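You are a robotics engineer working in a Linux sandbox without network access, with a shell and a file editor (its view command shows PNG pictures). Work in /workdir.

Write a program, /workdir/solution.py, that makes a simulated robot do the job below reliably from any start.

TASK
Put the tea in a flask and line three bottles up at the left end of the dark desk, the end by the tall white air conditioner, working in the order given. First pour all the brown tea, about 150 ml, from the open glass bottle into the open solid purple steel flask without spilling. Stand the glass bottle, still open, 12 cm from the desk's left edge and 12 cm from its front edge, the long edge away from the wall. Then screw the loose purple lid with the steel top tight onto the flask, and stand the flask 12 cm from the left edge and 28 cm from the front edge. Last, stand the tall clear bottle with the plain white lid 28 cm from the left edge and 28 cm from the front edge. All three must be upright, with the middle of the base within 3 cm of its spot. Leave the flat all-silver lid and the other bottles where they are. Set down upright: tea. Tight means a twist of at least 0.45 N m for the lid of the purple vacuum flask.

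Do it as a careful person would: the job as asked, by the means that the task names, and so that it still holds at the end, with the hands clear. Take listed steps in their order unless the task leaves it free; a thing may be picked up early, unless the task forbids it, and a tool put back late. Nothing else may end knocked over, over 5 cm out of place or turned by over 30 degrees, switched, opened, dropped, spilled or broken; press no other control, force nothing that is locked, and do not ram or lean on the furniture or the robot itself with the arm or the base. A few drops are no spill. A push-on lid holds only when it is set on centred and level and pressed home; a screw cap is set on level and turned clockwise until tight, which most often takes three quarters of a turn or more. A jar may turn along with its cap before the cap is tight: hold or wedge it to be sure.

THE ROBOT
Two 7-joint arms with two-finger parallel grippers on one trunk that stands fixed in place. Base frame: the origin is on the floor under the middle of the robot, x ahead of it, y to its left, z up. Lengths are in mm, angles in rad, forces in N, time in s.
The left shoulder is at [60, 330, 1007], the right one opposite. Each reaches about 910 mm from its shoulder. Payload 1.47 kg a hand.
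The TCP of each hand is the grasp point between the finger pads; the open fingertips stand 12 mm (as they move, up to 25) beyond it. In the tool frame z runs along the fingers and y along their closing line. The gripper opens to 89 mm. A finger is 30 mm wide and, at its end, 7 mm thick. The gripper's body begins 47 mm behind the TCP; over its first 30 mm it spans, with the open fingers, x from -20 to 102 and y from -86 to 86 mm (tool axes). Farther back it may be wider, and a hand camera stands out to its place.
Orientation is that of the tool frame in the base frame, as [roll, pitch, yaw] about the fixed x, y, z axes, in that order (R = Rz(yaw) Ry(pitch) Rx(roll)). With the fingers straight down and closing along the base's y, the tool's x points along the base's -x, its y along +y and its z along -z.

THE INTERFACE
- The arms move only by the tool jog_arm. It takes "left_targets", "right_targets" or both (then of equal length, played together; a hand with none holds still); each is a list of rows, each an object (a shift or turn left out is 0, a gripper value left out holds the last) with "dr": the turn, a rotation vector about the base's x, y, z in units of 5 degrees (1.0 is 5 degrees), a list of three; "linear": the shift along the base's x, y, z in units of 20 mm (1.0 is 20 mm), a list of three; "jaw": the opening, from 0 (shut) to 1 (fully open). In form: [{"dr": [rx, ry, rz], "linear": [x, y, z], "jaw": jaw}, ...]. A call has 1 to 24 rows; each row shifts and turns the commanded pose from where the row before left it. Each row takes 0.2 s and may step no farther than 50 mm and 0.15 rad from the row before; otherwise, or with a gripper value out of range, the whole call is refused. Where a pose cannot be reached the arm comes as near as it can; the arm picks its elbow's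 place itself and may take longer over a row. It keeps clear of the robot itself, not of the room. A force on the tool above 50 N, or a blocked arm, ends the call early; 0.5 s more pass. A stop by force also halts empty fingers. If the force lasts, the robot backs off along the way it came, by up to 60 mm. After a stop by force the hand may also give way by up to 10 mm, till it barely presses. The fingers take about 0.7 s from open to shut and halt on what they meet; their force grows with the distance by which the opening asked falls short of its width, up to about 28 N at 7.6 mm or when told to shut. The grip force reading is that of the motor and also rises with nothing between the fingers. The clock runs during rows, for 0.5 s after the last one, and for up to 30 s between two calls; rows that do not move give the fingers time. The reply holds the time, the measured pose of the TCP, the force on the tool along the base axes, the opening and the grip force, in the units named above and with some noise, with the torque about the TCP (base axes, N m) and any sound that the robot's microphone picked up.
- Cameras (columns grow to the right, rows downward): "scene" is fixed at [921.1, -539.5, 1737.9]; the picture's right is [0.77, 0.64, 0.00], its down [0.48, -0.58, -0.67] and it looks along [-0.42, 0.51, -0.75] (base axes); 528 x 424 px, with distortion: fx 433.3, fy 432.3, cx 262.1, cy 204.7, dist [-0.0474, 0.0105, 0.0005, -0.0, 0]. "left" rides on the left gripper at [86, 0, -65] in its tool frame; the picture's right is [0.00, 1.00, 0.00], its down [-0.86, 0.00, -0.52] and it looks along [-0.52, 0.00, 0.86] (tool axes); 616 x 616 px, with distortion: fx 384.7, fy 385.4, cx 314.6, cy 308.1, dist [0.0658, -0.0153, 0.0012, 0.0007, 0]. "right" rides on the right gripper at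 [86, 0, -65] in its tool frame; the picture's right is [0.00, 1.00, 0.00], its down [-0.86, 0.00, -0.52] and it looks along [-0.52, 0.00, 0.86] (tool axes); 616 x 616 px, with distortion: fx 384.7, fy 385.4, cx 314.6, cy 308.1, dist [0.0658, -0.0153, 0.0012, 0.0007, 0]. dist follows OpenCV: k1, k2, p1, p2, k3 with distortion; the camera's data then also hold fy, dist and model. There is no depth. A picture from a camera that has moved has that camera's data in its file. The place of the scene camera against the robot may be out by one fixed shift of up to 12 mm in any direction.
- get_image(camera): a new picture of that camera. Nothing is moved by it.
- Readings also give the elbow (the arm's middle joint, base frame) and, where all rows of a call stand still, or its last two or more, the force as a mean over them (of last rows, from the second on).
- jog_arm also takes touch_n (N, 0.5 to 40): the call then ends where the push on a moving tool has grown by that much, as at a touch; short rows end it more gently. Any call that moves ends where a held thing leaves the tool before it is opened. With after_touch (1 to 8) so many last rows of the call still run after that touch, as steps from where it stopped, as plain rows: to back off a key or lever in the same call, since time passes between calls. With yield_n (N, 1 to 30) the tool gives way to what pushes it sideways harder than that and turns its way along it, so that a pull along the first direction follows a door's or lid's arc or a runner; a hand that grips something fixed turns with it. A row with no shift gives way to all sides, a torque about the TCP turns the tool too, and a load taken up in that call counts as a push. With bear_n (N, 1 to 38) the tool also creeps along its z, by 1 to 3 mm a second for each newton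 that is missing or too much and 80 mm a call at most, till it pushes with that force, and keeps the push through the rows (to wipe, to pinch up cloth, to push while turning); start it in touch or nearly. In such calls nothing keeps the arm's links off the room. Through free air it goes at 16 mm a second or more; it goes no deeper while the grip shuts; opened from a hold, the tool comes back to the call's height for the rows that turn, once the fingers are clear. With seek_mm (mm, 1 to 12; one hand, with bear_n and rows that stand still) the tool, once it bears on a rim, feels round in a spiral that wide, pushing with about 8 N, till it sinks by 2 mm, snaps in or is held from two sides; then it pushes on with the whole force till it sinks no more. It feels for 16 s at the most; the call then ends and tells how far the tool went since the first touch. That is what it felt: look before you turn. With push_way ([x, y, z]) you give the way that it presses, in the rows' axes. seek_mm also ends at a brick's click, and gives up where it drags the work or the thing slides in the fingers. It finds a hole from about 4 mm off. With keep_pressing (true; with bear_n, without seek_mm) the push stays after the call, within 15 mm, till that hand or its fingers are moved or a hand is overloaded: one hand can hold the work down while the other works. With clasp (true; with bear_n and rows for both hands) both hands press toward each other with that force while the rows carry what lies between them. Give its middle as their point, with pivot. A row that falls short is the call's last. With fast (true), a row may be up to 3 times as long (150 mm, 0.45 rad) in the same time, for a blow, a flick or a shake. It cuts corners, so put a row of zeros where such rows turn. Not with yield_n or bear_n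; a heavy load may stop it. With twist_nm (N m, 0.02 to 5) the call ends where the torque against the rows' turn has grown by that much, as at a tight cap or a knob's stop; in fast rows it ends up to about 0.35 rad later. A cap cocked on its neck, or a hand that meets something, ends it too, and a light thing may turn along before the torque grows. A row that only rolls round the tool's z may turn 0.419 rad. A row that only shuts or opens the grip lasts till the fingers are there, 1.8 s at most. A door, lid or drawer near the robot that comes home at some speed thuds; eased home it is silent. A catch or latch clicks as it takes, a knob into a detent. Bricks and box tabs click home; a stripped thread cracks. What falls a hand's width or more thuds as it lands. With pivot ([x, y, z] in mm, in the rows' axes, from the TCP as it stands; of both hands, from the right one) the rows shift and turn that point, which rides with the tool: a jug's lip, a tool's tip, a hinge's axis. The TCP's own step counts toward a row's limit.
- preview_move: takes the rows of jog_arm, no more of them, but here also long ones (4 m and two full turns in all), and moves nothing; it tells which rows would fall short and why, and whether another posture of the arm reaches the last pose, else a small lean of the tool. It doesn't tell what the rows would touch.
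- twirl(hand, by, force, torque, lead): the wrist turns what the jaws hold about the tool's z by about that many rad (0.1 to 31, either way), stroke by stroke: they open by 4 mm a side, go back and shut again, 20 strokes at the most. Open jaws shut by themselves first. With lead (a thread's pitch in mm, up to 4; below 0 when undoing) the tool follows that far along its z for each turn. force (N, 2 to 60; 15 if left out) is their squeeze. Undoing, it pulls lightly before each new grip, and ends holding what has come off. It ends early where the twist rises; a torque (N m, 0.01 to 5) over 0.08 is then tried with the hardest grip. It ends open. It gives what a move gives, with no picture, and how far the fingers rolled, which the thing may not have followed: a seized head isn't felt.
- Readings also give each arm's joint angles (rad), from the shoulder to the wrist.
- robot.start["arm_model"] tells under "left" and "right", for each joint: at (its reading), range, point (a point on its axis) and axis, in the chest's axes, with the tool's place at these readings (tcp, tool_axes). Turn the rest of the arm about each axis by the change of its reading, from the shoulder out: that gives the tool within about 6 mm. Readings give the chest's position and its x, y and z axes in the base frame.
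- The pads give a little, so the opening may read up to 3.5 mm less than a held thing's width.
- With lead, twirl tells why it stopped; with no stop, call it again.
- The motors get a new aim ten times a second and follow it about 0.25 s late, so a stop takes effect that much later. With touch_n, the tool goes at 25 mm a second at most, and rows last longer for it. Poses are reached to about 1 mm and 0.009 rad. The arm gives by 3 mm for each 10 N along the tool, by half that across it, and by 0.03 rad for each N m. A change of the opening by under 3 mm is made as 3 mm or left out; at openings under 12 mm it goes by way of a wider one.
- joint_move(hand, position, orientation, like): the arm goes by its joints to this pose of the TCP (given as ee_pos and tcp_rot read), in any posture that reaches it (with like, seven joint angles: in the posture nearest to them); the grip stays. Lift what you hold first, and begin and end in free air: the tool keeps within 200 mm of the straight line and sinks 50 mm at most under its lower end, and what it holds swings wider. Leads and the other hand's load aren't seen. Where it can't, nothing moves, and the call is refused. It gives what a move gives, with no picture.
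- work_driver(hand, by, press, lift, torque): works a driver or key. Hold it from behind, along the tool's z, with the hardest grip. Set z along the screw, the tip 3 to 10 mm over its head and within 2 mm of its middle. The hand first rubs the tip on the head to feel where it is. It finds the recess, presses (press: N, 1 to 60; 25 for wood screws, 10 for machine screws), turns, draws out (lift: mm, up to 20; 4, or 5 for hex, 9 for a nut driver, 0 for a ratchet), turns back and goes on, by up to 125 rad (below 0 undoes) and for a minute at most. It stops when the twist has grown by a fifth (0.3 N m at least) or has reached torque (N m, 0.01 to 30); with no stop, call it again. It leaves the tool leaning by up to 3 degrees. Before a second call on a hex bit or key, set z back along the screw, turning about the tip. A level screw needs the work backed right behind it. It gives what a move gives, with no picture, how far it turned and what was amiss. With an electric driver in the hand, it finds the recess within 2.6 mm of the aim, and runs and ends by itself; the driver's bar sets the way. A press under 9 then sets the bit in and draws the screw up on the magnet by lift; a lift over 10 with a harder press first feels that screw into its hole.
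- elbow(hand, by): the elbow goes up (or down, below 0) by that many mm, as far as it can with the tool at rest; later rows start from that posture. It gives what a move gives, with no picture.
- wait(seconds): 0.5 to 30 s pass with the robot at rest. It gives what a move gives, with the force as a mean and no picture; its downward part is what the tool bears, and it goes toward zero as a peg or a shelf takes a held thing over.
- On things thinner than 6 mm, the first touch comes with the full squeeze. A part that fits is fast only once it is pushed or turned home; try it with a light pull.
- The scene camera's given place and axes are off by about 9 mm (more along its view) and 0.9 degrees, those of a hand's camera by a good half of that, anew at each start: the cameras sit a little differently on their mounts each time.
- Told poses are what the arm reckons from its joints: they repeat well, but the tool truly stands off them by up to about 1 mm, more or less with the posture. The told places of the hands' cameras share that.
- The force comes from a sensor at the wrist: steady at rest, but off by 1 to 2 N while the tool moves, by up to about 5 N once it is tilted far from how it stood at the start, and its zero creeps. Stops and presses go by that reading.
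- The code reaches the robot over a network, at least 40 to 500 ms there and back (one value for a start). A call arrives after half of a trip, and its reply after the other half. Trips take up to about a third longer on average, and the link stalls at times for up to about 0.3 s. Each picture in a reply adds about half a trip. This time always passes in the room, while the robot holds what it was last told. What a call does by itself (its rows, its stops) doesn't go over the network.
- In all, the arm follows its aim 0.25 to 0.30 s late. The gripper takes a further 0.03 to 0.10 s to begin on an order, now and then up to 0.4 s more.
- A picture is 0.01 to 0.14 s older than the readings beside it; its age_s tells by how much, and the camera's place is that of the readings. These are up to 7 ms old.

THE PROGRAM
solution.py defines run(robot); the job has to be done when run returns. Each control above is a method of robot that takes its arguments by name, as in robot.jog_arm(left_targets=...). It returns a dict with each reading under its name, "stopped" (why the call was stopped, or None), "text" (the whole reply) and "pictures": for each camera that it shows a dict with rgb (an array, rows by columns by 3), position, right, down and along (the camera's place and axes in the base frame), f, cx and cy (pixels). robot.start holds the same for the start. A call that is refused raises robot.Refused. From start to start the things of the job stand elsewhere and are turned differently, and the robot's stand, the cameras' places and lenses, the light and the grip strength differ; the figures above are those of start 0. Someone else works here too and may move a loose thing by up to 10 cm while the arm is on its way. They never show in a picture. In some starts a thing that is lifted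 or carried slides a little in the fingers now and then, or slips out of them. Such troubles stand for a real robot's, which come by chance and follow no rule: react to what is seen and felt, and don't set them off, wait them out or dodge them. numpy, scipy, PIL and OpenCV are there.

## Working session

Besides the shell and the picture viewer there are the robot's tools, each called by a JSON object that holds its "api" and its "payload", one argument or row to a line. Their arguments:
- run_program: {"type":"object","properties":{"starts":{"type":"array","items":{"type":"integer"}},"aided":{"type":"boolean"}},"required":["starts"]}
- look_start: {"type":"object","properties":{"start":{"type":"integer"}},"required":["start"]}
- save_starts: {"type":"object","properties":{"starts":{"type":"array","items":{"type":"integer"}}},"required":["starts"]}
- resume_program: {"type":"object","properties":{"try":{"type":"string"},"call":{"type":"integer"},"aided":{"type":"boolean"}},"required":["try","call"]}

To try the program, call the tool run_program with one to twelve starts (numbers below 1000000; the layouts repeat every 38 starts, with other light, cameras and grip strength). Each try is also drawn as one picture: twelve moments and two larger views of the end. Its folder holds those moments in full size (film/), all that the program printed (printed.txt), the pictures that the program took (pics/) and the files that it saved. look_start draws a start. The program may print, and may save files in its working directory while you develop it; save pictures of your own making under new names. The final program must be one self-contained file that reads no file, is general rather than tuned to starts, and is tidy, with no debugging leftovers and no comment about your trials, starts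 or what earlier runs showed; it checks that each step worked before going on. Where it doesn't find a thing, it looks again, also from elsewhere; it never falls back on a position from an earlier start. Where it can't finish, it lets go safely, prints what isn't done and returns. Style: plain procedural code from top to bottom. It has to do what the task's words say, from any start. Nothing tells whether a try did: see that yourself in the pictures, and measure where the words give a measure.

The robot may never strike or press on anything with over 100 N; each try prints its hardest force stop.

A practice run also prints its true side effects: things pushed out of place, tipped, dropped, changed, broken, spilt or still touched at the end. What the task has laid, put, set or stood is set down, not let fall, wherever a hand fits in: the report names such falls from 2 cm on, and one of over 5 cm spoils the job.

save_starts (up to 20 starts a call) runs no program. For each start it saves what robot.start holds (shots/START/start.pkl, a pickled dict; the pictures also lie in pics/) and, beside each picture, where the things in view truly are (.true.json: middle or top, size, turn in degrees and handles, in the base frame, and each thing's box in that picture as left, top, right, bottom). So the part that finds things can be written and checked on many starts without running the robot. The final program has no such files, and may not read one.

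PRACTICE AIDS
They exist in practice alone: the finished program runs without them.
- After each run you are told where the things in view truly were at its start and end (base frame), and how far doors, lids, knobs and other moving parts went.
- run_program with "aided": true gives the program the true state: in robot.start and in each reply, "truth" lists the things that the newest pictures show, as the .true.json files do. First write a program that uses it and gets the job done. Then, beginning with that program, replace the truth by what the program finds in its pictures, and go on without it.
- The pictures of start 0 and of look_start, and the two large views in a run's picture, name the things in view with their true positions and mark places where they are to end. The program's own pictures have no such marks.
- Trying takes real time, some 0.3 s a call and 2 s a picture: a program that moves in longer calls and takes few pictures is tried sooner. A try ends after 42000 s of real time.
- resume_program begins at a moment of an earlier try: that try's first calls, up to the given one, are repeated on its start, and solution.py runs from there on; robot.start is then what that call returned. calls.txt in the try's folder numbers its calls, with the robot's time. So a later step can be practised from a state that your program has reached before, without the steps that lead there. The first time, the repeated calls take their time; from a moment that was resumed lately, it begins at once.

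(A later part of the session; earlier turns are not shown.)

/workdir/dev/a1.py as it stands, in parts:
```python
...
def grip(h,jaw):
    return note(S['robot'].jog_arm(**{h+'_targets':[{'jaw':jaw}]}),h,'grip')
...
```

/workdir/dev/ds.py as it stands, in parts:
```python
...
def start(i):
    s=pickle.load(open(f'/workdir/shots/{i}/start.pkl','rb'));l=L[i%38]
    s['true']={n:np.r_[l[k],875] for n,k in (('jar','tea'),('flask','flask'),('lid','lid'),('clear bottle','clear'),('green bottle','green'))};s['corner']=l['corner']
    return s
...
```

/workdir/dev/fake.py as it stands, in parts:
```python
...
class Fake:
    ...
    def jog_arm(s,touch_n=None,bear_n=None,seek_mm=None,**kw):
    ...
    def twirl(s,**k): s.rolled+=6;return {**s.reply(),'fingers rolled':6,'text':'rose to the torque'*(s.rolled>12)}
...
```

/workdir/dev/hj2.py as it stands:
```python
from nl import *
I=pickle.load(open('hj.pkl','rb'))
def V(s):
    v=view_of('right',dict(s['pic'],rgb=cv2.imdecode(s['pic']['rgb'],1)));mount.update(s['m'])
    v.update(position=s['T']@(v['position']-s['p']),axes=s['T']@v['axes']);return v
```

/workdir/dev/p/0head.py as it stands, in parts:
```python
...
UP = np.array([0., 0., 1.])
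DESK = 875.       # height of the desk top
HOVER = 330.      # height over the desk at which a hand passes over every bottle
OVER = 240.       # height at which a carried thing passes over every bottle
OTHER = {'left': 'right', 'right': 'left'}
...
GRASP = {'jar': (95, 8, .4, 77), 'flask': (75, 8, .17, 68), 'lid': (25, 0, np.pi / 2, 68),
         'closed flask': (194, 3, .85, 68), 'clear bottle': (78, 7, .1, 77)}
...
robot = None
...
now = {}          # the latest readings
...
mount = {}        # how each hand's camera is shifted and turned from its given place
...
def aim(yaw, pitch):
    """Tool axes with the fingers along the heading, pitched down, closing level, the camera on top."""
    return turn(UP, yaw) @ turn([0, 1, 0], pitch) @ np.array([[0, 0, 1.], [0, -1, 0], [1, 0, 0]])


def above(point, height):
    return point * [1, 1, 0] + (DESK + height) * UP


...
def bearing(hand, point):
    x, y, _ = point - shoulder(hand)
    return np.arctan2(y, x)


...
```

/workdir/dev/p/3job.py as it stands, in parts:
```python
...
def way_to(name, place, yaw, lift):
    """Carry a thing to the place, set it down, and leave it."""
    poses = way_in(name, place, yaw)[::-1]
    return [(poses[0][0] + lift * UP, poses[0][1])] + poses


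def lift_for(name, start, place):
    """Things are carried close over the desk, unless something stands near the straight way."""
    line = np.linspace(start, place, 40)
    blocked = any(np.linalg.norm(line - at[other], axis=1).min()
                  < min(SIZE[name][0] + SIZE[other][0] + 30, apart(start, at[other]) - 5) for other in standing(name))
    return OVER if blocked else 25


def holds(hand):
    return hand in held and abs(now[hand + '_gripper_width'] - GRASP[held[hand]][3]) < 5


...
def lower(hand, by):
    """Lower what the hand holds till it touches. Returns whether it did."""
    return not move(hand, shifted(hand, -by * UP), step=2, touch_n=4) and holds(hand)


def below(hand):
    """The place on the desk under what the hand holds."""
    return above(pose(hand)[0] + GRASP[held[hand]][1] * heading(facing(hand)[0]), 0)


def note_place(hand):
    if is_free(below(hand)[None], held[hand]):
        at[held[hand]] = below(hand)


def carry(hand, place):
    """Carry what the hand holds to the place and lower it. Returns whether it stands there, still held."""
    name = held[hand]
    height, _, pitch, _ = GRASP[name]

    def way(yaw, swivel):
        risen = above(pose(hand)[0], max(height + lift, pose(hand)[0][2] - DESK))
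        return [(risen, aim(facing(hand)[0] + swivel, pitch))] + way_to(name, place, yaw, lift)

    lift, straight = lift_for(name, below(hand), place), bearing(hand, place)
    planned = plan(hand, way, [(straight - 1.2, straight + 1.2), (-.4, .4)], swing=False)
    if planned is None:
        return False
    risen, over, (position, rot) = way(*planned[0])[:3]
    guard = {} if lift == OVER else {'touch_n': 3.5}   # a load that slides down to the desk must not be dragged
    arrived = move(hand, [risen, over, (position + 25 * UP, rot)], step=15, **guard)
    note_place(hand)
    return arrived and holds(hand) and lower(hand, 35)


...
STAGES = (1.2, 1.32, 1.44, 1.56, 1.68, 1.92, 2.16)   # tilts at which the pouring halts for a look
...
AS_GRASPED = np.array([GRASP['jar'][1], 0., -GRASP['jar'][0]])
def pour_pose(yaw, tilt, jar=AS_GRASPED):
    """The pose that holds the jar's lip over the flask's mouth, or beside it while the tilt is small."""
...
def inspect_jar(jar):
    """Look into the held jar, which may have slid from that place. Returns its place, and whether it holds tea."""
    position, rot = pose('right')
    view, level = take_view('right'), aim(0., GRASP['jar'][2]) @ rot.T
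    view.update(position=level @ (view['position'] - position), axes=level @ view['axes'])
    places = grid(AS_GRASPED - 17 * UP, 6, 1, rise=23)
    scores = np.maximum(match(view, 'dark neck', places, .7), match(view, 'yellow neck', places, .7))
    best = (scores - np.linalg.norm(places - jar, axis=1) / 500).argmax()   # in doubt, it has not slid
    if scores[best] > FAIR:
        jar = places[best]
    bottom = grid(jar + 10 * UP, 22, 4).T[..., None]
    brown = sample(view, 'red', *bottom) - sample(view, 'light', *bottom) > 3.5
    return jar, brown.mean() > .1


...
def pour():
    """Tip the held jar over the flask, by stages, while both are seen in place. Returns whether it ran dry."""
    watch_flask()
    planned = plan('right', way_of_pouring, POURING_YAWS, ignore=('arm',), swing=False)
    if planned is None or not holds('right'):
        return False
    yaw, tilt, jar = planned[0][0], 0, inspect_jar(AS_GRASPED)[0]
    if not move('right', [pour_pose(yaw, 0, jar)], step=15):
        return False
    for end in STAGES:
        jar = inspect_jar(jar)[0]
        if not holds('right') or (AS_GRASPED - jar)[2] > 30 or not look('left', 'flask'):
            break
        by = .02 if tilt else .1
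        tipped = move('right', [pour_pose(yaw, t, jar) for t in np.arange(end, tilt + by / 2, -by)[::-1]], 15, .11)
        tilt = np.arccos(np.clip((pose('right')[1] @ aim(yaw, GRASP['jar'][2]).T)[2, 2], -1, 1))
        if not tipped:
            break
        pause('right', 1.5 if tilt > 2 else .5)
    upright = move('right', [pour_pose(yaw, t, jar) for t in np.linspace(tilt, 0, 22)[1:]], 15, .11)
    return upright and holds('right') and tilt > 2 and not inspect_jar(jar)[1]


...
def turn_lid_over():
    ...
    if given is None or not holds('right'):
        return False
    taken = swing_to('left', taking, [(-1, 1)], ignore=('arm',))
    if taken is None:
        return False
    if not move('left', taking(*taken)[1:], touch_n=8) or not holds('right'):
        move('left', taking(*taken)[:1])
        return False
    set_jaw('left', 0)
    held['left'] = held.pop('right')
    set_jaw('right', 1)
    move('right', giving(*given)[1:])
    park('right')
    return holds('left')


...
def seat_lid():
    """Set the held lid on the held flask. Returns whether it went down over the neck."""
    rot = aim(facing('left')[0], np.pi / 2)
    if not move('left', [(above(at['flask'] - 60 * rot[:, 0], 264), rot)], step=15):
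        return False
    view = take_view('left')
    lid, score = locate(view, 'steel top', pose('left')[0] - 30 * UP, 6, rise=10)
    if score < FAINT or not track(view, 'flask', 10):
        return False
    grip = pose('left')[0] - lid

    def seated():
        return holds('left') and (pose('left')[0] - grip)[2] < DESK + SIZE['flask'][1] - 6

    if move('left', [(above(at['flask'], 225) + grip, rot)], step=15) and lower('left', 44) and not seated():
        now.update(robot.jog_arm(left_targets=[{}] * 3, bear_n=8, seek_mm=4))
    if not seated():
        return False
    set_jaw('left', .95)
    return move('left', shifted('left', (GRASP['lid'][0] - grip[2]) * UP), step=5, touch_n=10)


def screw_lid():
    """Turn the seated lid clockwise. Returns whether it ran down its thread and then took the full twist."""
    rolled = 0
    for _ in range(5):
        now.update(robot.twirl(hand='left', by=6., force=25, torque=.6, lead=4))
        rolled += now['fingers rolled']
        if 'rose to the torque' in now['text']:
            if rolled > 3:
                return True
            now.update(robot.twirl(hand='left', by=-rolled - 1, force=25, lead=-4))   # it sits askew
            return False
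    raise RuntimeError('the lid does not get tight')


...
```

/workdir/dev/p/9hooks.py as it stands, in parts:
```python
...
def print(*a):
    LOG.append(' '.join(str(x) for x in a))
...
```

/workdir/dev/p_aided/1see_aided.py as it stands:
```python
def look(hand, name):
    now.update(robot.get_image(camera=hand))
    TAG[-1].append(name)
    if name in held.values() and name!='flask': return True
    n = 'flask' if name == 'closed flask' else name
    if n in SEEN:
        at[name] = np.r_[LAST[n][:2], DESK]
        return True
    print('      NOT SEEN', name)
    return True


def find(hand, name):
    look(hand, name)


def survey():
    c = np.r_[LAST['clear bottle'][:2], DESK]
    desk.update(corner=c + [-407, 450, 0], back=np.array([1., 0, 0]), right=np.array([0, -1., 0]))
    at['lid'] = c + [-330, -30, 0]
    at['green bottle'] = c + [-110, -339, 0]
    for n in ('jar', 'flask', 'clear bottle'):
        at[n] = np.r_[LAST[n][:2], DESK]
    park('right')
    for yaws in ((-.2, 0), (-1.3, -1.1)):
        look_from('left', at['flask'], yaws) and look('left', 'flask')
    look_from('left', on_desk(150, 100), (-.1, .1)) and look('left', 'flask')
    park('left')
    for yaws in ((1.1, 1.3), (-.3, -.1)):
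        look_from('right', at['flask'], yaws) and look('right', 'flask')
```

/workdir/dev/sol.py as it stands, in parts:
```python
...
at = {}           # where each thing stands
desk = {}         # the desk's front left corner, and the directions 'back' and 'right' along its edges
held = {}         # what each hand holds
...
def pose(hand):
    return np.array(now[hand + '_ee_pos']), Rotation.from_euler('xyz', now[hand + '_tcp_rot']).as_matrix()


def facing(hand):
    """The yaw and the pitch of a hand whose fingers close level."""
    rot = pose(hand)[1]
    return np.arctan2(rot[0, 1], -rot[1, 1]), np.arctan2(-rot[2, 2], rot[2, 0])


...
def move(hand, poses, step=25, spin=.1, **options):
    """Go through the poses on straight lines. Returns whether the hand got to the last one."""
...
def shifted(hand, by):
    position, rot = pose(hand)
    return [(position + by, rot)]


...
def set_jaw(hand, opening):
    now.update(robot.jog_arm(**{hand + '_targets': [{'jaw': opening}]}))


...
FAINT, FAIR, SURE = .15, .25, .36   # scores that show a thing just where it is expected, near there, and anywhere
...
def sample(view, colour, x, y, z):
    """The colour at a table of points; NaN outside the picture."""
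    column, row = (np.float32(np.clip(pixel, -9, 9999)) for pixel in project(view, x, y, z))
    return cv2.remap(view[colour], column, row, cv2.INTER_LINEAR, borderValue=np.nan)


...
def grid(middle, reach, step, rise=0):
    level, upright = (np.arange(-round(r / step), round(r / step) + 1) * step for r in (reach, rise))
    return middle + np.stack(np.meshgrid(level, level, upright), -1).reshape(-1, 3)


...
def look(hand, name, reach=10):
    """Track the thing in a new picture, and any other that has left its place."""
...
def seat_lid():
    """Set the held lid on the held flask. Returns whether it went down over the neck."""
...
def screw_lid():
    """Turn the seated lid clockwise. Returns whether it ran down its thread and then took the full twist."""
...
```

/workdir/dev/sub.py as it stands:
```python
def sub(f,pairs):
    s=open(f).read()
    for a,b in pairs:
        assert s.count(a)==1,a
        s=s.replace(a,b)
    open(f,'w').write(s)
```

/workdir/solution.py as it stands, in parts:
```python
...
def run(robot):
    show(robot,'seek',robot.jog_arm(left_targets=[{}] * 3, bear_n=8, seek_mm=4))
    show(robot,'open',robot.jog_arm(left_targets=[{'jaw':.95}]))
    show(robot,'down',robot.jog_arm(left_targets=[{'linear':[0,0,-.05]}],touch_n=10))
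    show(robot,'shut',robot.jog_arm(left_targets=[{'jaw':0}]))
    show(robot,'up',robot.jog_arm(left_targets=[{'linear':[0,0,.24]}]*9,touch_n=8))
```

```bash
cd /workdir; cat dev/p/1see.py dev/p/9hooks.py dev/mk.sh dev/all.sh dev/sub.py
```

```text
# ---------------------------------------------------------------- seeing

# Weights of the logarithms of red, green and blue, scaled so that a clear edge is a step of about 1.
COLOURS = {'light': (1.3, 1.3, 1.3), 'purple': (2, -6, 4), 'red': (12, -4, -4), 'yellow': (8, 2, -9),
           'green': (-2, 4, -2)}
# The edges of each thing, as a camera sees them: the whole of a circle, its near or its far arc, or the two sides
# of a wall. Each has a radius, a height, a colour, and the way (outward, upward) to where that colour is stronger.
LID_EDGES = [('whole', 29.8, 36.5, 'light', (-1, 0)), ('whole', 32, 36, 'purple', (1, 0)),
             ('far', 35, 35, 'purple', (-1, 0))]
NECK_EDGES = [('whole', 32.2, 161.5, 'light', (1, 0)), ('far', 30.6, 142, 'light', (1, 0)),
              ('far', 29.4, 142, 'light', (-1, 0))]
WALL_EDGES = [('near', 34.5, 1, 'purple', (-1, 1)), ('sides', 34.5, (10, 160), 'purple', (-1, 0))]
EDGES = {
    'jar': [('whole', 32.2, 161.5, 'red', (1, 0)), ('whole', 29.7, 161.5, 'yellow', (-1, 0))],
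    'dark neck': NECK_EDGES + [('whole', 29.7, 161.5, 'light', (-1, 0))],
    'yellow neck': NECK_EDGES + [('whole', 29.7, 161.5, 'yellow', (-1, 0))],
    'flask': [('whole', 25.7, 203.7, 'light', (1, 0)), ('near', 33.5, 177, 'purple', (1, -1))] + WALL_EDGES,
    'steel top': LID_EDGES[:1],
    'lid': LID_EDGES + WALL_EDGES[:1],
    'upturned lid': [('whole', 29.8, 36, 'light', (1, 0)), LID_EDGES[2], WALL_EDGES[0]],
    'closed flask': [(part, radius, height + 184, *rest) for part, radius, height, *rest in LID_EDGES] + WALL_EDGES,
    'clear bottle': [('far', 40.5, 226, 'light', (-1, 0)), ('sides', 40.7, (182, 222), 'light', (-1, 0)),
                     ('near', 40.5, 178, 'light', (-1, 1)), ('sides', 38, (5, 50), 'light', (-1, 0)),
                     ('near', 38, 2, 'light', (-1, 1))],
    'green bottle': [('far', 31, 216, 'green', (-1, 0)), ('sides', 31.5, (185, 213), 'green', (-1, 0)),
                     ('near', 31.5, 180, 'green', (-1, 1))]}
FAINT, FAIR, SURE = .15, .25, .36   # scores that show a thing just where it is expected, near there, and anywhere


def view_of(hand, picture):
    """A picture without distortion, as one layer for each colour, with the camera's given place."""
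    lens = np.array([[picture['f'], 0, picture['cx']], [0, picture['fy'], picture['cy']], [0, 0, 1]])
    image = np.log(cv2.GaussianBlur(np.float32(picture['rgb']), (0, 0), .8) + 15)
    maps = cv2.initUndistortRectifyMap(lens, np.array(picture['dist'], float), None, lens, image.shape[1::-1],
                                       cv2.CV_32FC1)
    image = cv2.remap(image, *maps, cv2.INTER_LINEAR, borderValue=[np.nan] * 3)
    view = {colour: image @ np.float32(weights) for colour, weights in COLOURS.items()}
    vivid = cv2.dilate(np.uint8((view['purple'] > 2.5) | (view['green'] > 2.5)), np.ones((3, 3))) > 0
    view['red'][vivid] = view['yellow'][vivid] = np.nan   # the glass is never vividly purple or green
    return dict(view, hand=hand, lens=lens, position=np.array(picture['position'], float),
                axes=np.array([picture['right'], picture['down'], picture['along']]).T)


def take_view(hand):
    return view_of(hand, robot.get_image(camera=hand)['pictures'][hand])


def camera(view):
    """The camera's true place and axes."""
    shift, tilt = mount[view['hand']].reshape(2, 3)
    return view['position'] + view['axes'] @ shift, view['axes'] @ turn(tilt, 1 / 300)


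def project(view, x, y, z):
    position, axes = camera(view)
    x, y, z = x - position[0].item(), y - position[1].item(), z - position[2].item()
    column, row, depth = (a * x + b * y + c * z for a, b, c in (view['lens'] @ axes.T).tolist())
    return column / np.maximum(depth, 1), row / np.maximum(depth, 1)


def sample(view, colour, x, y, z):
    """The colour at a table of points; NaN outside the picture."""
    column, row = (np.float32(np.clip(pixel, -9, 9999)) for pixel in project(view, x, y, z))
    return cv2.remap(view[colour], column, row, cv2.INTER_LINEAR, borderValue=np.nan)


def match(view, name, places, slack):
    """How well the picture shows the thing's edges at each of the places, give or take slack: from -1 to 1."""
    if len(places) > 1000:
        return np.concatenate([match(view, name, part, slack) for part in np.array_split(places, 2)])
    x, y, z = np.float32(places.T[..., None])
    dx, dy, dz = np.float32((camera(view)[0] - places).T[..., None])
    along = np.linspace(-1, 1, 16 if slack > 2 else 32, dtype=np.float32)
    total, count = 0, 0
    for part, radius, heights, colour, (outward, upward) in EDGES[name]:
        side = np.arccos(radius / np.maximum(np.hypot(dx, dy), radius))
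        angle = np.arctan2(dy, dx) + {'whole': 3 * along, 'near': side * along, 'far': np.pi + (3 - side) * along,
                                      'sides': side * np.sign(along)}[part]
        cos, sin = np.cos(angle), np.sin(angle)
        height = np.float32(np.interp(np.abs(along), (0, 1), np.resize(heights, 2)))
        gap = np.maximum(slack, np.sqrt(dx ** 2 + dy ** 2 + (dz - height.mean()) ** 2) / 300)
        more, less = (sample(view, colour, x + (radius + outward * by) * cos, y + (radius + outward * by) * sin,
                             z + height + upward * by) for by in (gap, -gap))
        weight = np.isfinite(more - less) * (np.minimum(side, 1) if part in ('near', 'sides') else 1)
        total += (weight * np.nan_to_num((more - less) / (1 + np.abs(more - less)))).mean(1)
        count += weight.mean(1)
    return total / np.maximum(count, 1.5)


def grid(middle, reach, step, rise=0):
    level, upright = (np.arange(-round(r / step), round(r / step) + 1) * step for r in (reach, rise))
    return middle + np.stack(np.meshgrid(level, level, upright), -1).reshape(-1, 3)


def locate(view, name, place, reach, rise=0):
    """The best match within reach of the place, and within rise of its height. Returns it and its score."""
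    shapes = ['lid', 'upturned lid'] if name == 'lid' else [name]
    for step in (2, .7, .2):
        places = grid(place, reach, step, rise)
        scores = np.max([match(view, shape, places, .7 * step) for shape in shapes], 0) * is_free(places, name)
        place, reach, rise = places[scores.argmax()], 2 * step, min(rise, 2 * step)
    return place, scores.max()


def top_pixel(view, name, place):
    return np.array(project(view, *(place + SIZE[name][1] * UP)))


def in_sight(view, name):
    return np.all(np.abs(top_pixel(view, name, at[name]) - view['lens'][:2, 2]) < .9 * view['lens'][:2, 2])


def track(view, name, reach):
    """Note the thing's place if the view shows it within reach of where it was. Returns whether it does."""
    place, score = locate(view, name, at[name], reach)
    if score > np.interp(apart(place, at[name]), (3, 15), (FAINT, SURE)):
        at[name] = place
        return True
    return False


def look(hand, name, reach=10):
    """Track the thing in a new picture, and any other that has left its place."""
    view = take_view(hand)
    for other in standing(name):
        if in_sight(view, other) and locate(view, other, at[other], 8)[1] < FAINT:
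            track(view, other, 110)
    return track(view, name, reach)


def find(hand, name):
    """Look for a thing round its last place, then farther off and from other sides."""
    if look(hand, name, 110):
        return
    for aside, distance in ((0, 120), (.8, 200), (-.8, 200), (0, 20)):
        if face(hand, at[name], bearing(hand, at[name]) + aside, distance) and look(hand, name, 320):
            return
    raise RuntimeError(f'the {name} is not to be seen standing on the desk')


# ---------------------------------------------------------------- the survey

AHEAD = np.array([600., -150., DESK])   # the middle of the part of the desk that is searched
# Where each hand looks, from AHEAD, and at what yaw and pitch.
ROUND = {'left': [((-40, 20, 0), -.1, .55), ((-40, -50, 0), -1.2, .75), ((-120, 400, 0), 0., .75),
                  ((-60, 380, 0), 1., .75)],
         'right': [((-40, 20, 0), 1.2, .7), ((-40, 20, 0), -.2, .55), ((0, -190, 0), 0., .75),
                   ((0, -160, 0), .9, .55)]}


def vote(views, name):
    """The place on which most of the views agree, even if the cameras are a little off."""
    step = 2.5 if name == 'jar' else 4
    places = grid(AHEAD, 400, step)
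    across, near = round(len(places) ** .5), np.ones((round(18 / step),) * 2)
    votes = sum(cv2.dilate(np.maximum(match(view, name, places, .6 * step), 0).reshape(across, -1) ** 2, near)
                for view in views)
    return places[(cv2.blur(votes, (3, 3)).ravel() * is_free(places, name)).argmax()]


def calibrate(views):
    """Correct the cameras' mounts and the things' places till all views agree. Returns the things seen twice."""
    def misfit(numbers):
        mount['left'], mount['right'] = numbers[:12].reshape(2, 6)
        at.update(zip(at, np.c_[numbers[12:].reshape(-1, 2), np.full(len(at), DESK)]))
        errors = [top_pixel(view, name, at[name]) - pixel for view, name, pixel in sightings]
        return np.concatenate(errors + [numbers[:12] / np.tile([5, 5, 8, 3, 3, 3], 2), (numbers - guess) / 100])

    for reach in (22, 6, 4):
        found = [(view, name, *locate(view, name, at[name], reach))
                 for view in views for name in at if in_sight(view, name)]
        sightings = [(view, name, top_pixel(view, name, place)) for view, name, place, score in found if score > .3]
        guess = np.concatenate([mount['left'], mount['right']] + [place[:2] for place in at.values()])
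        misfit(least_squares(misfit, guess, loss='soft_l1').x)
    return [name for name in at if sum(name == seen for _, seen, _ in sightings) > 1]


def desk_edge(views, yaw, along):
    """The straight edge at desk height that faces about that way: its score, its normal and its offset."""
    offsets, edges = np.arange(30., 750, 1.5), []
    for normal in heading(yaw + np.linspace(-.1, .1, 41)):
        points = AHEAD + offsets[:, None, None] * normal + along[:, None] * np.cross(UP, normal)
        score = 0
        for view in views:
            layers = np.array([sample(view, colour, *points.transpose(2, 0, 1)) for colour in COLOURS])
            step = np.nansum((layers[:, 4:] - layers[:, :-4]) ** 2, 0)
            score += (step / (2 + step)).mean(1)
        score -= cv2.blur(score, (1, 21))[:, 0]   # an edge is sharp, clutter is not
        edges.append((score.max(), normal, AHEAD @ normal + offsets[score.argmax() + 2]))
    return max(edges, key=lambda edge: edge[0])


def find_desk(views):
    """Find the desk's front edge and left edge. Returns whether both are clear and square to each other."""
    front_score, front, front_offset = desk_edge(views, np.pi, np.linspace(-400, 400, 80))
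    left_score, left, left_offset = desk_edge(views, np.pi / 2, np.linspace(-400, 200, 60))
    if min(front_score, left_score) > .9 and abs(front @ left) < .04:
        desk.update(corner=np.linalg.solve([front, left, UP], [front_offset, left_offset, DESK]),
                    back=-front, right=-left)
    return bool(desk)


def survey():
    """Look round with both hands' cameras, and find the things and the desk's corner."""
    views = [view_of(hand, robot.start['pictures'][hand]) for hand in SIDE]
    names = ['flask', 'lid', 'clear bottle', 'jar', 'green bottle']
    for aside in (0, .4, -.4):
        for hand in SIDE:
            park(OTHER[hand])
            for offset, yaw, pitch in ROUND[hand]:
                if face(hand, AHEAD + offset, yaw + aside, pitch=pitch):
                    views.append(take_view(hand))
        at.clear()
        for name in names:
            at[name] = vote(views, name)
        seen = calibrate(views)
        if 'green bottle' not in seen:   # it only has to be kept clear of
            del at['green bottle']
        if set(at) == set(seen) and find_desk(views):
            return
    raise RuntimeError("the things and the desk's edges could not all be found")




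# ================= development hooks
import pickle, time, warnings, sys
warnings.filterwarnings('ignore')
np.set_printoptions(precision=2, suppress=True, linewidth=200)
NAMES = {'yellow glass tea bottle': 'jar', 'purple vacuum flask': 'flask', 'lid of the purple vacuum flask': 'lid',
         'clear bottle with the white lid': 'clear bottle', 'green water bottle': 'green bottle'}
import builtins
LOG = []
def print(*a):
    LOG.append(' '.join(str(x) for x in a))
LAST, SEEN, SH, TAG, FULL = {}, set(), [], [], {}
def _watch(r):
    if 'truth' not in r: return
    SEEN.clear()
    for t in r['truth']:
        if t['name'] in NAMES:
            n = NAMES[t['name']]; c = np.array(t['centre']); SEEN.add(n)
            rel = ''
            for h in ('left', 'right'):
                p, R = np.array(FULL[h + '_ee_pos']), Rotation.from_euler('xyz', FULL[h + '_tcp_rot']).as_matrix()
                if np.linalg.norm(c - p) < 130: rel += f' in {h[0]} {((c - p) @ R).round(1)}'
            if n in LAST and np.abs(c - LAST[n]).max() > 1.5:
                print('      ~', n, c, 'tilt', t['tilt'], 'yaw', t['yaw'], rel, '' if n in held.values() or (n in ('flask', 'lid') and 'closed flask' in held.values()) or np.abs(c - LAST[n]).max() < 6 else 'FREE')
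            LAST[n] = c
class Spy:
    def __init__(s, r): s.r = r; s.start = r.start; s.Refused = r.Refused; s.n = 0; FULL.update(r.start); _watch(r.start)
    def __getattr__(s, name):
        def call(**kw):
            import sys
            s.n += 1
            who = '>'.join(f for f in [sys._getframe(i).f_code.co_name for i in (3, 2, 1)] if f not in ('run', '_run'))
            try: r = getattr(s.r, name)(**kw)
            except s.Refused as e:
                print(s.n, who, name, 'REFUSED', str(e)[:200]); raise
            FULL.update(r)
            if name == 'get_image':
                TAG.append([who+'>'+'>'.join(sys._getframe(i).f_code.co_name for i in (5,4))])
                p = dict(r['pictures'][kw['camera']]); p['rgb'] = cv2.imencode('.png', p['rgb'])[1]
                SH.append(dict(n=s.n, tag=TAG[-1], cam=kw['camera'], pic=p, held=dict(held), at=dict(at), truth=r.get('truth'),
                               r={k: v for k, v in FULL.items() if k.startswith(('left', 'right', 'time'))}))
            else:
                h = kw.get('hand') or ('left' if 'left_targets' in kw else 'right' if 'right_targets' in kw else s.h)
                s.h = h
                extra = [l for l in r['text'].split('\n') if not l.startswith(('time', 'left_', 'right_', 'chest', 'left joints', 'right joints', 'stops so', 'hardest'))]
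                extra = [e.replace('the force on the tool changed by as much as was asked', 'TOUCH').split('; the commanded')[0][:260] for e in extra]
                print(s.n, who, h[0], 't%.0f' % r['time'], np.array(r[h + '_ee_pos']).round(1).tolist(), 'q', np.array(r[h + '_joint angles']).round(1).tolist(), 'F', r[h + '_force'], 'w', r[h + '_gripper_width'], *(['T', r[h + '_torque'], r[OTHER[h] + '_torque'], r['fingers rolled']] if name == 'twirl' else []), *extra)
            _watch(r)
            return r
        return call
_plan = plan
def plan(hand, way, ranges, *a, **k):
    t = time.time(); r = _plan(hand, way, ranges, *a, **k)
    print('   plan', hand, way.__qualname__.split('.')[0], None if r is None else r[0], '%.1fs' % (time.time() - t))
    return r
_track = track
def track(view, name, reach):
    old = at[name]; p, sc = locate(view, name, old, reach); ok = _track(view, name, reach)
    n = 'flask' if name == 'closed flask' else name
    if TAG: TAG[-1].append(name)
    print('   track', view['hand'][0], name, reach, '%.2f' % sc, 'shift %.1f' % apart(p, old), 'err', (p - LAST[n])[:2].round(1) if n in LAST else p.round(1), '' if ok else 'UNSEEN' if reach != 110 or 'find' == sys._getframe(2).f_code.co_name else 'unseen')
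    return ok
_locate = locate
def locate(view, name, place, reach, rise=0):
    r = _locate(view, name, place, reach, rise)
    if rise: print('   locate', name, (r[0] - place).round(1), '%.2f' % r[1])
    return r
_inspect = inspect_jar
def inspect_jar(jar):
    r = _inspect(jar); p, R = pose('right')
    print('   jar slid, tea', (r[0] - AS_GRASPED).round(1), r[1], 'true', (aim(0., .4) @ R.T @ (LAST['jar'] - p) - 81 * UP - AS_GRASPED).round(1) if 'jar' in LAST else ''); return r
_survey = survey
def survey():
    _survey(); print('   survey', desk, mount, {n: ((p - LAST[n])[:2] if n in LAST else p).round(1) for n, p in at.items()})
    if SURVEY_ONLY: raise SystemExit
SURVEY_ONLY = False
_run = run
def run(r):
    try: _run(Spy(r))
    except SystemExit: pass
    except Exception:
        import traceback; print('CRASH', traceback.format_exc()[-600:])
    finally:
        pickle.dump(SH, open('shots.pkl', 'wb')); open('log.txt', 'w').write('\n'.join(LOG) + '\n')
        for l in [l for l in LOG if any(k in l for k in ('CRASH', 'FREE', 'left the tool', 'heard', 'leant', 'REFUSED', 'Not done', 'out of reach', 'UNSEEN'))][:6]: builtins.print(l[:200] if 'CRASH' not in l else l)
#!/bin/bash
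# mk.sh aided|dev|final
cd /workdir/dev/p
case $1 in
 aided) cat 0head.py 1see_aided.py 2plan.py 3job.py 9hooks.py > /workdir/solution.py;;
 dev) cat 0head.py 2plan.py 1see.py 3job.py 9hooks.py > /workdir/solution.py;;
 final) cat 0head.py 2plan.py 1see.py 3job.py > /workdir/solution.py;;
esac
cp /workdir/solution.py /workdir/dev/sol.py
export OMP_NUM_THREADS=1; cd /workdir/dev; python3 fake.py $1 $(seq $2 2 $3) > /tmp/a.txt 2>&1 & python3 fake.py $1 $(seq $(($2+1)) 2 $3) > /tmp/b.txt 2>&1; wait; sort -n /tmp/a.txt /tmp/b.txt | cut -c1-260
def sub(f,pairs):
    s=open(f).read()
    for a,b in pairs:
        assert s.count(a)==1,a
        s=s.replace(a,b)
    open(f,'w').write(s)
```

```bash
cd /workdir; cat dev/fake.py; cat dev/hj8.py; cat dev/res.py; cat dev/exp_head.py; ls runs | tail -30
```

```text
"""Kinematic stand-in for the robot, to try the planner and the retries on all layouts. usage: fake.py MODE N..."""
import sys,pickle,numpy as np,io,contextlib,importlib,time
from scipy.spatial.transform import Rotation
import vk,sol
L=vk.layouts()
INV={v:k for k,v in sol.NAMES.items()}
class Fake:
    class Refused(Exception): pass
    def __init__(s,i,mode):
        s.rng=np.random.default_rng(i);i%=38
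        s.start=dict(pickle.load(open(f'/workdir/shots/{i}/start.pkl','rb')));l=s.l=L[i]
        s.things={n:np.r_[l[k],875.] for n,k in (('jar','tea'),('flask','flask'),('lid','lid'),('clear bottle','clear'),('green bottle','green'))}
        s.q={h:np.array(s.start[h+'_joint angles']) for h in ('left','right')};s.w={'left':89,'right':89};s.t=0;s.grab={};s.worst=[];s.rolled=0;s.ev=[]
        s.mover=s.rng.choice(['jar','flask','lid','clear bottle']) if 'm' in mode else None
        s.slip=s.rng.choice(['jar','flask','lid','clear bottle']) if 's' in mode else None;s.gone=0;s.up='u' in mode
        if s.up: s.slip='lid'
        s.flipped=False
        s.start['truth']=s.truth()
    def truth(s): return [dict(name=INV[n],centre=p.round(1).tolist(),tilt=0,yaw=0) for n,p in s.things.items()]
    def fk(s,h):
        t,T,_,_=sol.forward(h,s.q[h][None]);return t[0],T[0]
    def reply(s,stopped=None):
        s.t+=1.3;r=dict(time=s.t,stopped=stopped,text='')
        for h in s.q:
            t,T=s.fk(h)
            if h in s.grab: s.things[s.grab[h][0]]=t+T@s.grab[h][1]
            r.update({h+'_ee_pos':t.tolist(),h+'_tcp_rot':Rotation.from_matrix(T).as_euler('xyz').tolist(),h+'_joint angles':s.q[h].tolist(),h+'_gripper_width':s.w[h],h+'_force':[0,0,-4*(h in s.grab)],h+'_torque':[0,0,0]})
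        r['truth']=s.truth();return r
    def note(s,h):
        p=s.fk(h)[0]
        if s.mover and np.linalg.norm(p-s.things[s.mover]-[0,0,sol.SIZE[s.mover][1]/2])<200:
            for _ in range(200):
                q=s.things[s.mover]+s.rng.uniform(60,100)*sol.heading(np.array(s.rng.uniform(0,6.3)))
                if q[0]>s.l['corner'][0]+45 and all(sol.apart(q,o)>100 for n,o in s.things.items() if n!=s.mover) and np.linalg.norm(sol.balls(h,s.q[h][None])[0]-q-[0,0,sol.SIZE[s.mover][1]],axis=1).min()>100: s.ev.append(('moved',s.mover,(q-s.things[s.mover])[:2].round().tolist()));s.things[s.mover]=q;break
            s.mover=None
        keep=dict(sol.at)
        for n in sol.at: sol.at[n]=s.things['flask' if n=='closed flask' else n]
        ig=[n for n in sol.at if sol.apart(keep[n],p)<100 and p[2]<875+330 and not (n=='flask' and sol.held.get(h)=='jar')]
        if len(sol.held)==2 or 'closed flask' in sol.held.values(): ig.append('arm')
        m=sol.room(h,s.q[h][None],sol.obstacles(h,ig))[0];q=s.q[h];why=''
        if m<20:
            lim=100*np.minimum(q-vk.LO,vk.HI-q)
            why='stretch' if abs(100*(q[3]-.5)-m)<1e-6 else 'J%d'%(lim.argmin()+1) if abs(lim.min()-m)<1e-6 else 'desk' if abs(sol.room(h,q[None],np.array([[0,0,0,0,0,0.]]))[0]-m)<1e-6 else min([(sol.room(h,q[None],o[None])[0],str(o[:2].round())) for o in sol.obstacles(h,ig)])[1]
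        sol.at.update(keep)
        s.worst.append((m.round(),h,sol.held.get(h,'')+':'+sys._getframe(5).f_code.co_name+':'+why))
    def jog_arm(s,touch_n=None,bear_n=None,seek_mm=None,**kw):
        (k,rows),=kw.items();h=k.split('_')[0];p,R=s.fk(h);assert 0<len(rows)<=24
        for row in rows:
            p=p+20*np.array(row.get('linear',[0,0,0]));R=Rotation.from_rotvec(np.radians(5)*np.array(row.get('dr',[0,0,0]))).as_matrix()@R
            for _ in range(3): s.q[h]=sol.follow(h,s.q[h][None],p,R)[0][0]
            s.note(h)
            if 'jaw' in row:
                if row['jaw']==0:
                    n=min((n for n in s.things if not(n=='lid' and 1000<s.things[n][2]<1100)),key=lambda n:np.linalg.norm((s.things[n]-p)[:2]));s.grab[h]=(n,(s.things[n]-p)@R);s.flipped&=len(s.grab)<2;s.grab[h]=(n,np.array([0,0,25.])) if n=='lid' else s.grab[h];s.w[h]=77 if n in('jar','clear bottle') else 68;s.gone=0
                else: s.grab.pop(h,None);s.w[h]=89
            if h in s.grab:
                n,off=s.grab[h];b=p+R@off;s.gone+=20*np.linalg.norm(row.get('linear',0))
                if n==s.slip and s.gone>60: s.slip=None;s.ev.append(('slip',n));s.flipped=s.up;s.things[n]=sol.above(b,0)+s.up*np.r_[s.rng.uniform(-10,50),s.rng.uniform(-50,50),0];s.grab.pop(h);s.w[h]=0;return s.reply('left the tool')
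                if touch_n==4 and b[2]<875+(192 if n=='lid' and sol.apart(b,s.things['flask'])<20 else 0): return s.reply('touch')
        return s.reply()
    def joint_move(s,hand,position,orientation,like):
        s.q[hand]=np.array(like);s.note(hand);return s.reply()
    def wait(s,seconds): return s.reply()
    def twirl(s,**k): s.rolled+=6;return {**s.reply(),'fingers rolled':6,'text':'rose to the torque'*(s.rolled>12)}
def patch(f):
    sol.take_view=sol.view_of=lambda h,*a:{'hand':h};sol.in_sight=lambda v,n:sol.apart(sol.at[n],sol.pose(v['hand'])[0]+100*sol.heading(sol.facing(v['hand'])[0]))<250
    def locate(v,n,place,reach,rise=0):
        t=f.things[{'closed flask':'flask','steel top':'lid'}.get(n,n)]
        return (t if rise else sol.above(t,0),.6) if abs(t-place)[:2].max()<reach+5 else (place,0)
    sol.match=lambda *a:[-1 if f.flipped else 1]
    sol.locate=locate;sol.vote=lambda v,n:f.things[n];sol.calibrate=lambda v:list(sol.at);sol._inspect=lambda j:(j,False)
    sol.find_desk=lambda v:sol.desk.update(corner=np.r_[f.l['corner'],875.],back=np.array([1.,0,0]),right=np.array([0,-1.,0])) or True
if __name__=='__main__':
  for i in map(int,sys.argv[2:]):
    importlib.reload(sol);f=Fake(i,sys.argv[1]);patch(f);t=time.time();res='ok'
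    try: sol._run(sol.Spy(f))
    except Exception as e:
        import traceback;res=traceback.format_exc()[-300:]
    out='\n'.join(sol.LOG);open(f'/tmp/fake{i}.txt','w').write(out)
    for l in sol.LOG:
        if 'Not done' in l: res=l[l.index('Reason'):]
    w={}
    for m,h,who in f.worst: w[h[0]+':'+who]=min(w.get(h[0]+':'+who,99),m)
    print(i,res,'%.0fs'%(time.time()-t),'fails',out.count(' None '),f.ev,{k:int(v) for k,v in w.items() if v<6},flush=True)
from hj2 import *
exec(open('/workdir/dev/p/3job.py').read())
E_=[];last=None
for s in I:
    if s['name']!=last: jar=AS_GRASPED;last=s['name'];print('\n'+last,end=' ')
    mount.update(s['m']);R=(aim(0.,.4).T@s['T']).T
    pose=lambda h:(s['p'],R)
    take_view=lambda h:view_of('right',dict(s['pic'],rgb=cv2.imdecode(s['pic']['rgb'],1)))
    jar,tea=inspect_jar(jar);E_.append(jar-s['t']);print('%d,%d,%d%s'%(*(jar-s['t']).round(),'T' if tea else ''),end=' ')
print(np.min(E_,0),np.max(E_,0))
# res.py RUN CALL "python code run instead of the job's first steps"; builds solution.py for resume_program
import sys,pickle,subprocess,numpy as np
from nl import mounts
import ds
name,call,code=sys.argv[1],int(sys.argv[2]),sys.argv[3]
subprocess.run(['bash','/workdir/dev/mk.sh','dev'])
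i=int(name.split('start')[1]);S=ds.start(i%38);SH=ds.run(name)
s=[s for s in SH if s['n']<=call][-1]
open('/workdir/solution.py','a').write(f'''
from numpy import array
def _run(r):
    global robot
    robot = r
    robot.start = dict(robot.start, arm_model={S['arm_model']!r})
    now.update(robot.start); robot.h = 'left'
    mount.update({mounts(name)!r}); at.update({s['at']!r})
    desk.update(corner=array({list(map(float,S['corner']))+[875.]}), back=array([1.,0,0]), right=array([0,-1.,0]))
    try:
        {code}
    except RuntimeError as e: print('Not done', e)
''')
import numpy as np
from scipy.spatial.transform import Rotation
def show(robot,label,r,truth=True):
    print(label,'t',r['time'],r['left_ee_pos'],r['left_tcp_rot'],'F',r['left_force'],'T',r['left_torque'],'w',r['left_gripper_width'],'rF',r['right_force'],[l[:330] for l in r['text'].split('\n') if not l.startswith(('left_','right_','chest','time','left joints'))])
    if truth:
        seen={}
        for cam in ('left','scene'):
            for o in robot.get_image(camera=cam)['truth']: seen[o['name']]=o
        print('     ',[(n[:3],seen[n]['centre'],seen[n]['tilt'],seen[n]['yaw']) for n in ('purple vacuum flask','lid of the purple vacuum flask') if n in seen])
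017_start100
017_start101
017_start102
017_start103
017_start104
017_start105
018_start114
018_start115
018_start116
018_start117
018_start118
018_start119
018_start120
018_start123
019_start115
020_start115
021_start115
022_start121
022_start122
022_start124
022_start125
022_start126
022_start127
022_start128
022_start129
022_start130
022_start153
023_start121
024_start124
025_start124
```

```bash
cd /workdir/dev; cat > /tmp/ed.py <<'EOF'
import sys; sys.path.insert(0,'/workdir/dev')
from sub import sub
sub('/workdir/dev/p/0head.py',[("OVER = 240.       # height at which a carried thing passes over every bottle",
"OVER = 270.       # height at which a carried thing passes over every bottle, even if it slides in the fingers")])
sub('/workdir/dev/p/3job.py',[
("""        risen = above(pose(hand)[0], max(height + lift, pose(hand)[0][2] - DESK))
        return [(risen, aim(facing(hand)[0] + swivel, pitch))] + way_to(name, place, yaw, lift)

    lift, straight = lift_for(name, below(hand), place), bearing(hand, place)
""","""        risen = above(pose(hand)[0], height + lift), aim(facing(hand)[0] + swivel, pitch)
        return [risen] + way_to(name, place, yaw, lift)

    lift = max(lift_for(name, below(hand), place), pose(hand)[0][2] - DESK - height + 10)
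    straight, slowly = bearing(hand, place), min(lift, 70)
"""),
("""    guard = {} if lift == OVER else {'touch_n': 3.5}   # a load that slides down to the desk must not be dragged
    arrived = move(hand, [risen, over, (position + 25 * UP, rot)], step=15, **guard)
    note_place(hand)
    return arrived and holds(hand) and lower(hand, 35)
""","""    guard = {'touch_n': 3.5} if lift < OVER else {}   # a load that slides down to the desk must not be dragged
    arrived = move(hand, [risen, over, (position + slowly * UP, rot)], step=15, **guard)
    note_place(hand)
    return arrived and holds(hand) and lower(hand, slowly + 10)
"""),
('''    """Look into the held jar, which may have slid from that place. Returns its place, and whether it holds tea."""
''','''    """Look into the held jar, which may have slid from that place.

    Returns its place, whether it is seen to sit well in the fingers, and whether it holds tea.
    """
'''),
("""    if scores[best] > FAIR:
        jar = places[best]
    bottom = grid(jar + 10 * UP, 22, 4).T[..., None]
    brown = sample(view, 'red', *bottom) - sample(view, 'light', *bottom) > 3.5
    return jar, brown.mean() > .1
""","""    seen = holds('right') and scores[best] > FAIR
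    if seen:
        jar = places[best]
    bottom = grid(jar + 10 * UP, 22, 4).T[..., None]
    brown = sample(view, 'red', *bottom) - sample(view, 'light', *bottom) > 3.5
    return jar, seen and (AS_GRASPED - jar)[2] < 30, brown.mean() > .1
"""),
("""    if planned is None or not holds('right'):
        return False
    yaw, tilt, jar = planned[0][0], 0, inspect_jar(AS_GRASPED)[0]
    if not move('right', [pour_pose(yaw, 0, jar)], step=15):
        return False
    for end in STAGES:
        jar = inspect_jar(jar)[0]
        if not holds('right') or (AS_GRASPED - jar)[2] > 30 or not look('left', 'flask'):
            break
""","""    jar, sits_well, _ = inspect_jar(AS_GRASPED)
    if planned is None or not sits_well:
        return False
    yaw, tilt = planned[0][0], 0
    if not move('right', [pour_pose(yaw, 0, jar)], step=15):
        return False
    for end in STAGES:
        jar, sits_well, _ = inspect_jar(jar)
        if not sits_well or not look('left', 'flask'):
            break
"""),
("""    return upright and holds('right') and tilt > 2 and not inspect_jar(jar)[1]
""","""    _, sits_well, tea_left = inspect_jar(jar)
    return upright and sits_well and tilt > 2 and not tea_left
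"""),
("""    set_jaw('left', .95)
    return move('left', shifted('left', (GRASP['lid'][0] - grip[2]) * UP), step=5, touch_n=10)
""","""    regrip = shifted('left', (GRASP['lid'][0] - grip[2]) * UP)
    set_jaw('left', .95)
    return any(move('left', regrip, step=5, touch_n=10) for _ in range(2))
"""),
("""            if rolled > 3:
                return True
            now.update(robot.twirl(hand='left', by=-rolled - 1, force=25, lead=-4))   # it sits askew
            return False
    raise RuntimeError('the lid does not get tight')
""","""            return rolled > 3
    raise RuntimeError('the lid does not get tight')


def lift_lid():
    \"\"\"Take the lid off the flask again, undoing it if its thread has caught.\"\"\"
    for _ in range(4):
        set_jaw('left', 0)
        if move('left', [(above(pose('left')[0], 264), pose('left')[1])], step=5, touch_n=8) or not holds('left'):
            return
        now.update(robot.twirl(hand='left', by=-6., force=25, lead=-4))
    raise RuntimeError('the lid is stuck askew')
"""),
("""        set_jaw('left', 0)
        if not move('left', [(above(pose('left')[0], 264), pose('left')[1])], step=5, touch_n=8) and holds('left'):
            raise RuntimeError('the lid is stuck askew')
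    else:""","""        lift_lid()
    else:"""),
])
sub('/workdir/dev/p/9hooks.py',[("print('   jar slid, tea', (r[0] - AS_GRASPED).round(1), r[1], 'true'","print('   jar slid, sound, tea', (r[0] - AS_GRASPED).round(1), r[1], r[2], 'true'")])
sub('/workdir/dev/fake.py',[("sol._inspect=lambda j:(j,False)","sol._inspect=lambda j:(j,sol.holds('right'),False)")])
sub('/workdir/dev/hj8.py',[("jar,tea=inspect_jar(jar)","jar,ok,tea=inspect_jar(jar)"),("'T' if tea else ''","('T' if tea else '')+('' if ok else '!!')"),("    mount.update(s['m'])","    holds=lambda h:True\n    mount.update(s['m'])")])
EOF
python3 /tmp/ed.py; bash mk.sh dev; python3 hj8.py | grep -n '!!\|\[' | cut -c1-260; cat ../runs/022_start124/calls.txt | sed -n 140,175p | cut -c1-200
```

```text
44:022_start121 0,-1,-2T 0,-1,-2!! 0,-1,-2!! 0,-1,-2!! 0,-1,-2!! 0,-1,-2!! 0,-1,-2!! 0,-1,-2!! 0,-1,-2!! 
53:022_start153 -2,-1,-2T -2,-1,-2T -2,-1,-2T -2,-1,-2T -2,-1,-2T -2,-1,-2T -2,-1,-2 -2,-1,-2 0,-1,-3 [ -3.5   -2.73 -14.  ] [6.41 2.74 2.  ]
140 300.3 s get_image
141 304.1 s jog_arm
142 304.4 s get_image
143 307.2 s jog_arm
144 307.4 s get_image
145 312.0 s jog_arm
146 313.4 s wait
147 315.4 s jog_arm
148 317.0 s jog_arm
149 318.4 s wait
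150 324.5 s jog_arm
151 328.4 s jog_arm
152 332.0 s jog_arm
153 332.3 s get_image
154 334.4 s jog_arm
155 338.2 s jog_arm
156 356.4 s jog_arm
157 358.0 s jog_arm
158 359.1 s jog_arm
159 361.1 s jog_arm
160 362.6 s jog_arm
161 364.2 s jog_arm
162 365.6 s jog_arm
163 371.2 s jog_arm
164 372.9 s jog_arm
165 374.2 s jog_arm
166 378.8 s jog_arm
167 381.6 s jog_arm
168 384.1 s joint_move
169 385.1 s jog_arm
170 387.8 s joint_move
171 388.9 s jog_arm/workdir/dev/nl.py:8: SyntaxWarning: invalid escape sequence '\('
  return {h:np.array(eval(re.search("'%s': array\((\[[^\]]*\])\)"%h,l[l.index('}'):]).group(1))) for h in SIDE}
```

```bash
cd /workdir/dev; time bash all.sh n 0 37
```

```text
0 ok 31s fails 0 [] {}
1 ok 31s fails 0 [] {}
2 ok 25s fails 0 [] {}
3 ok 30s fails 0 [] {}
4 ok 24s fails 0 [] {}
5 ok 25s fails 0 [] {}
6 ok 26s fails 0 [] {}
7 ok 25s fails 0 [] {}
8 ok 22s fails 0 [] {}
9 ok 24s fails 0 [] {}
10 ok 22s fails 0 [] {}
11 ok 23s fails 0 [] {}
12 ok 21s fails 0 [] {}
13 ok 22s fails 0 [] {}
14 ok 21s fails 0 [] {}
15 ok 21s fails 0 [] {}
16 ok 21s fails 0 [] {}
17 ok 21s fails 0 [] {}
18 ok 22s fails 0 [] {}
19 ok 21s fails 0 [] {}
20 ok 23s fails 0 [] {}
21 ok 22s fails 0 [] {}
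22 ok 23s fails 0 [] {}
23 ok 23s fails 0 [] {}
24 ok 23s fails 0 [] {}
25 ok 21s fails 0 [] {}
26 ok 22s fails 0 [] {}
27 ok 21s fails 0 [] {}
28 ok 23s fails 0 [] {}
29 ok 26s fails 0 [] {}
30 ok 25s fails 0 [] {}
31 ok 25s fails 0 [] {}
32 ok 24s fails 0 [] {}
33 ok 23s fails 0 [] {}
34 ok 24s fails 0 [] {}
35 ok 23s fails 0 [] {}
36 ok 23s fails 0 [] {}
37 ok 23s fails 0 [] {}
real	7m30.472s
user	14m43.417s
sys	0m6.468s
```

```bash
cd /workdir/dev; cat > hand.py <<'EOF'
# hand.py START "state+code" ; builds solution.py for resume_program from a hand-made state
import sys,subprocess,ds
subprocess.run(['bash','/workdir/dev/mk.sh','dev'])
S=ds.start(int(sys.argv[1])%38)
code='\n'.join('        '+l for l in sys.stdin.read().split('\n'))
open('/workdir/solution.py','a').write(f'''
from numpy import array
def P(x,y): return array([x,y,875.])
def _run(r):
    global robot
    robot = r
    robot.start = dict(robot.start, arm_model={S['arm_model']!r})
    now.update(robot.start); robot.h = 'left'
    mount.update(left=np.zeros(6), right=np.zeros(6))
    desk.update(corner=array({list(map(float,S['corner']))+[875.]}), back=array([1.,0,0]), right=array([0,-1.,0]))
    try:
{code}
    except RuntimeError as e: print('Not done', e)
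''')
EOF
python3 hand.py 124 <<'EOF'
held.update(left='lid', right='flask'); at.update(flask=P(471,-40), jar=P(462,231), lid=P(420,-130))
now.update(robot.jog_arm(left_targets=[{}] * 3, bear_n=8, seek_mm=4))
regrip = shifted('left', 0 * UP)
set_jaw('left', .95)
print('regrip', any(move('left', regrip, step=5, touch_n=10) for _ in range(2)))
robot.get_image(camera='left')
now.update(robot.twirl(hand='left', by=2., force=25, torque=.6, lead=4))
robot.get_image(camera='left')
lift_lid()
robot.get_image(camera='left')
print('seat', seat_lid())
print('screw', screw_lid())
robot.get_image(camera='left')
EOF
tail -22 ../solution.py | cut -c1-150
```

```text
    global robot
    robot = r
    robot.start = dict(robot.start, arm_model={'left': {'at': [0.69307, -0.2412, 0.02618, 1.31022, 0.00698, 2.07258, -2.41972], 'range': [[-3.05433, 3
    now.update(robot.start); robot.h = 'left'
    mount.update(left=np.zeros(6), right=np.zeros(6))
    desk.update(corner=array([343.0, 350.0, 875.0]), back=array([1.,0,0]), right=array([0,-1.,0]))
    try:
        held.update(left='lid', right='flask'); at.update(flask=P(471,-40), jar=P(462,231), lid=P(420,-130))
        now.update(robot.jog_arm(left_targets=[{}] * 3, bear_n=8, seek_mm=4))
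        regrip = shifted('left', 0 * UP)
        set_jaw('left', .95)
        print('regrip', any(move('left', regrip, step=5, touch_n=10) for _ in range(2)))
        robot.get_image(camera='left')
        now.update(robot.twirl(hand='left', by=2., force=25, torque=.6, lead=4))
        robot.get_image(camera='left')
        lift_lid()
        robot.get_image(camera='left')
        print('seat', seat_lid())
        print('screw', screw_lid())
        robot.get_image(camera='left')
        
    except RuntimeError as e: print('Not done', e)
```

{"api": "resume_program", "payload": {
  "try": "022_start124",
  "call": 155,
  "aided": true
}}

```text
start 124: the program ran to its end; ended at 463 s after 23 calls; force stops 0; side effects: purple flask is still touched; picture: runs/026_start124/film.png
truly, at the start (base frame, mm): yellow glass tea bottle middle [594.0, -334.0, 956.0], turned -89.0 degrees; purple vacuum flask middle [535.0, -130.0, 977.0], turned 16.0 degrees; desk top [696.0, -350.0, 875.0], turned -90.0 degrees; clear bottle with the white lid middle [750.0, -100.0, 976.0], turned -90.0 degrees; lid of the purple vacuum flask middle [420.0, -130.0, 893.0], turned -90.0 degrees
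truly, at the end (base frame, mm): yellow glass tea bottle middle [462.0, 231.0, 956.0], turned -46.0 degrees; purple vacuum flask middle [471.0, -41.0, 977.0], turned 35.0 degrees; desk top [696.0, -350.0, 875.0], turned -90.0 degrees; clear bottle with the white lid middle [750.0, -100.0, 976.0], turned -90.0 degrees; lid of the purple vacuum flask middle [471.0, -41.0, 1077.0], turned 67.0 degrees; lid of the clear bottle with the white lid middle [750.0, -105.0, 1053.0], turned -90.0 degrees; lid of the yellow glass tea bottle middle [450.0, -450.0, 886.0], turned -90.0 degrees; green water bottle middle [639.0, -434.0, 981.0], turned -82.0 degrees; lid of the green water bottle middle [640.0, -439.0, 1077.0], turned -82.0 degrees; catch button of the pink jug middle [895.0, 50.0, 1034.0], slid to -0.0 (shut 0.0, open 3.0)
truly, parts that move: catch button of the pink jug slides from 0 (shut) to 3 (open) mm: -0 at the start, -0 to -0 on the way, -0 at the end; stiff handle of the pink jug turns from -30 (shut) to 90 (open) degrees: -30.9 at the start, -30.9 to -30.9 on the way, -30.9 at the end
```

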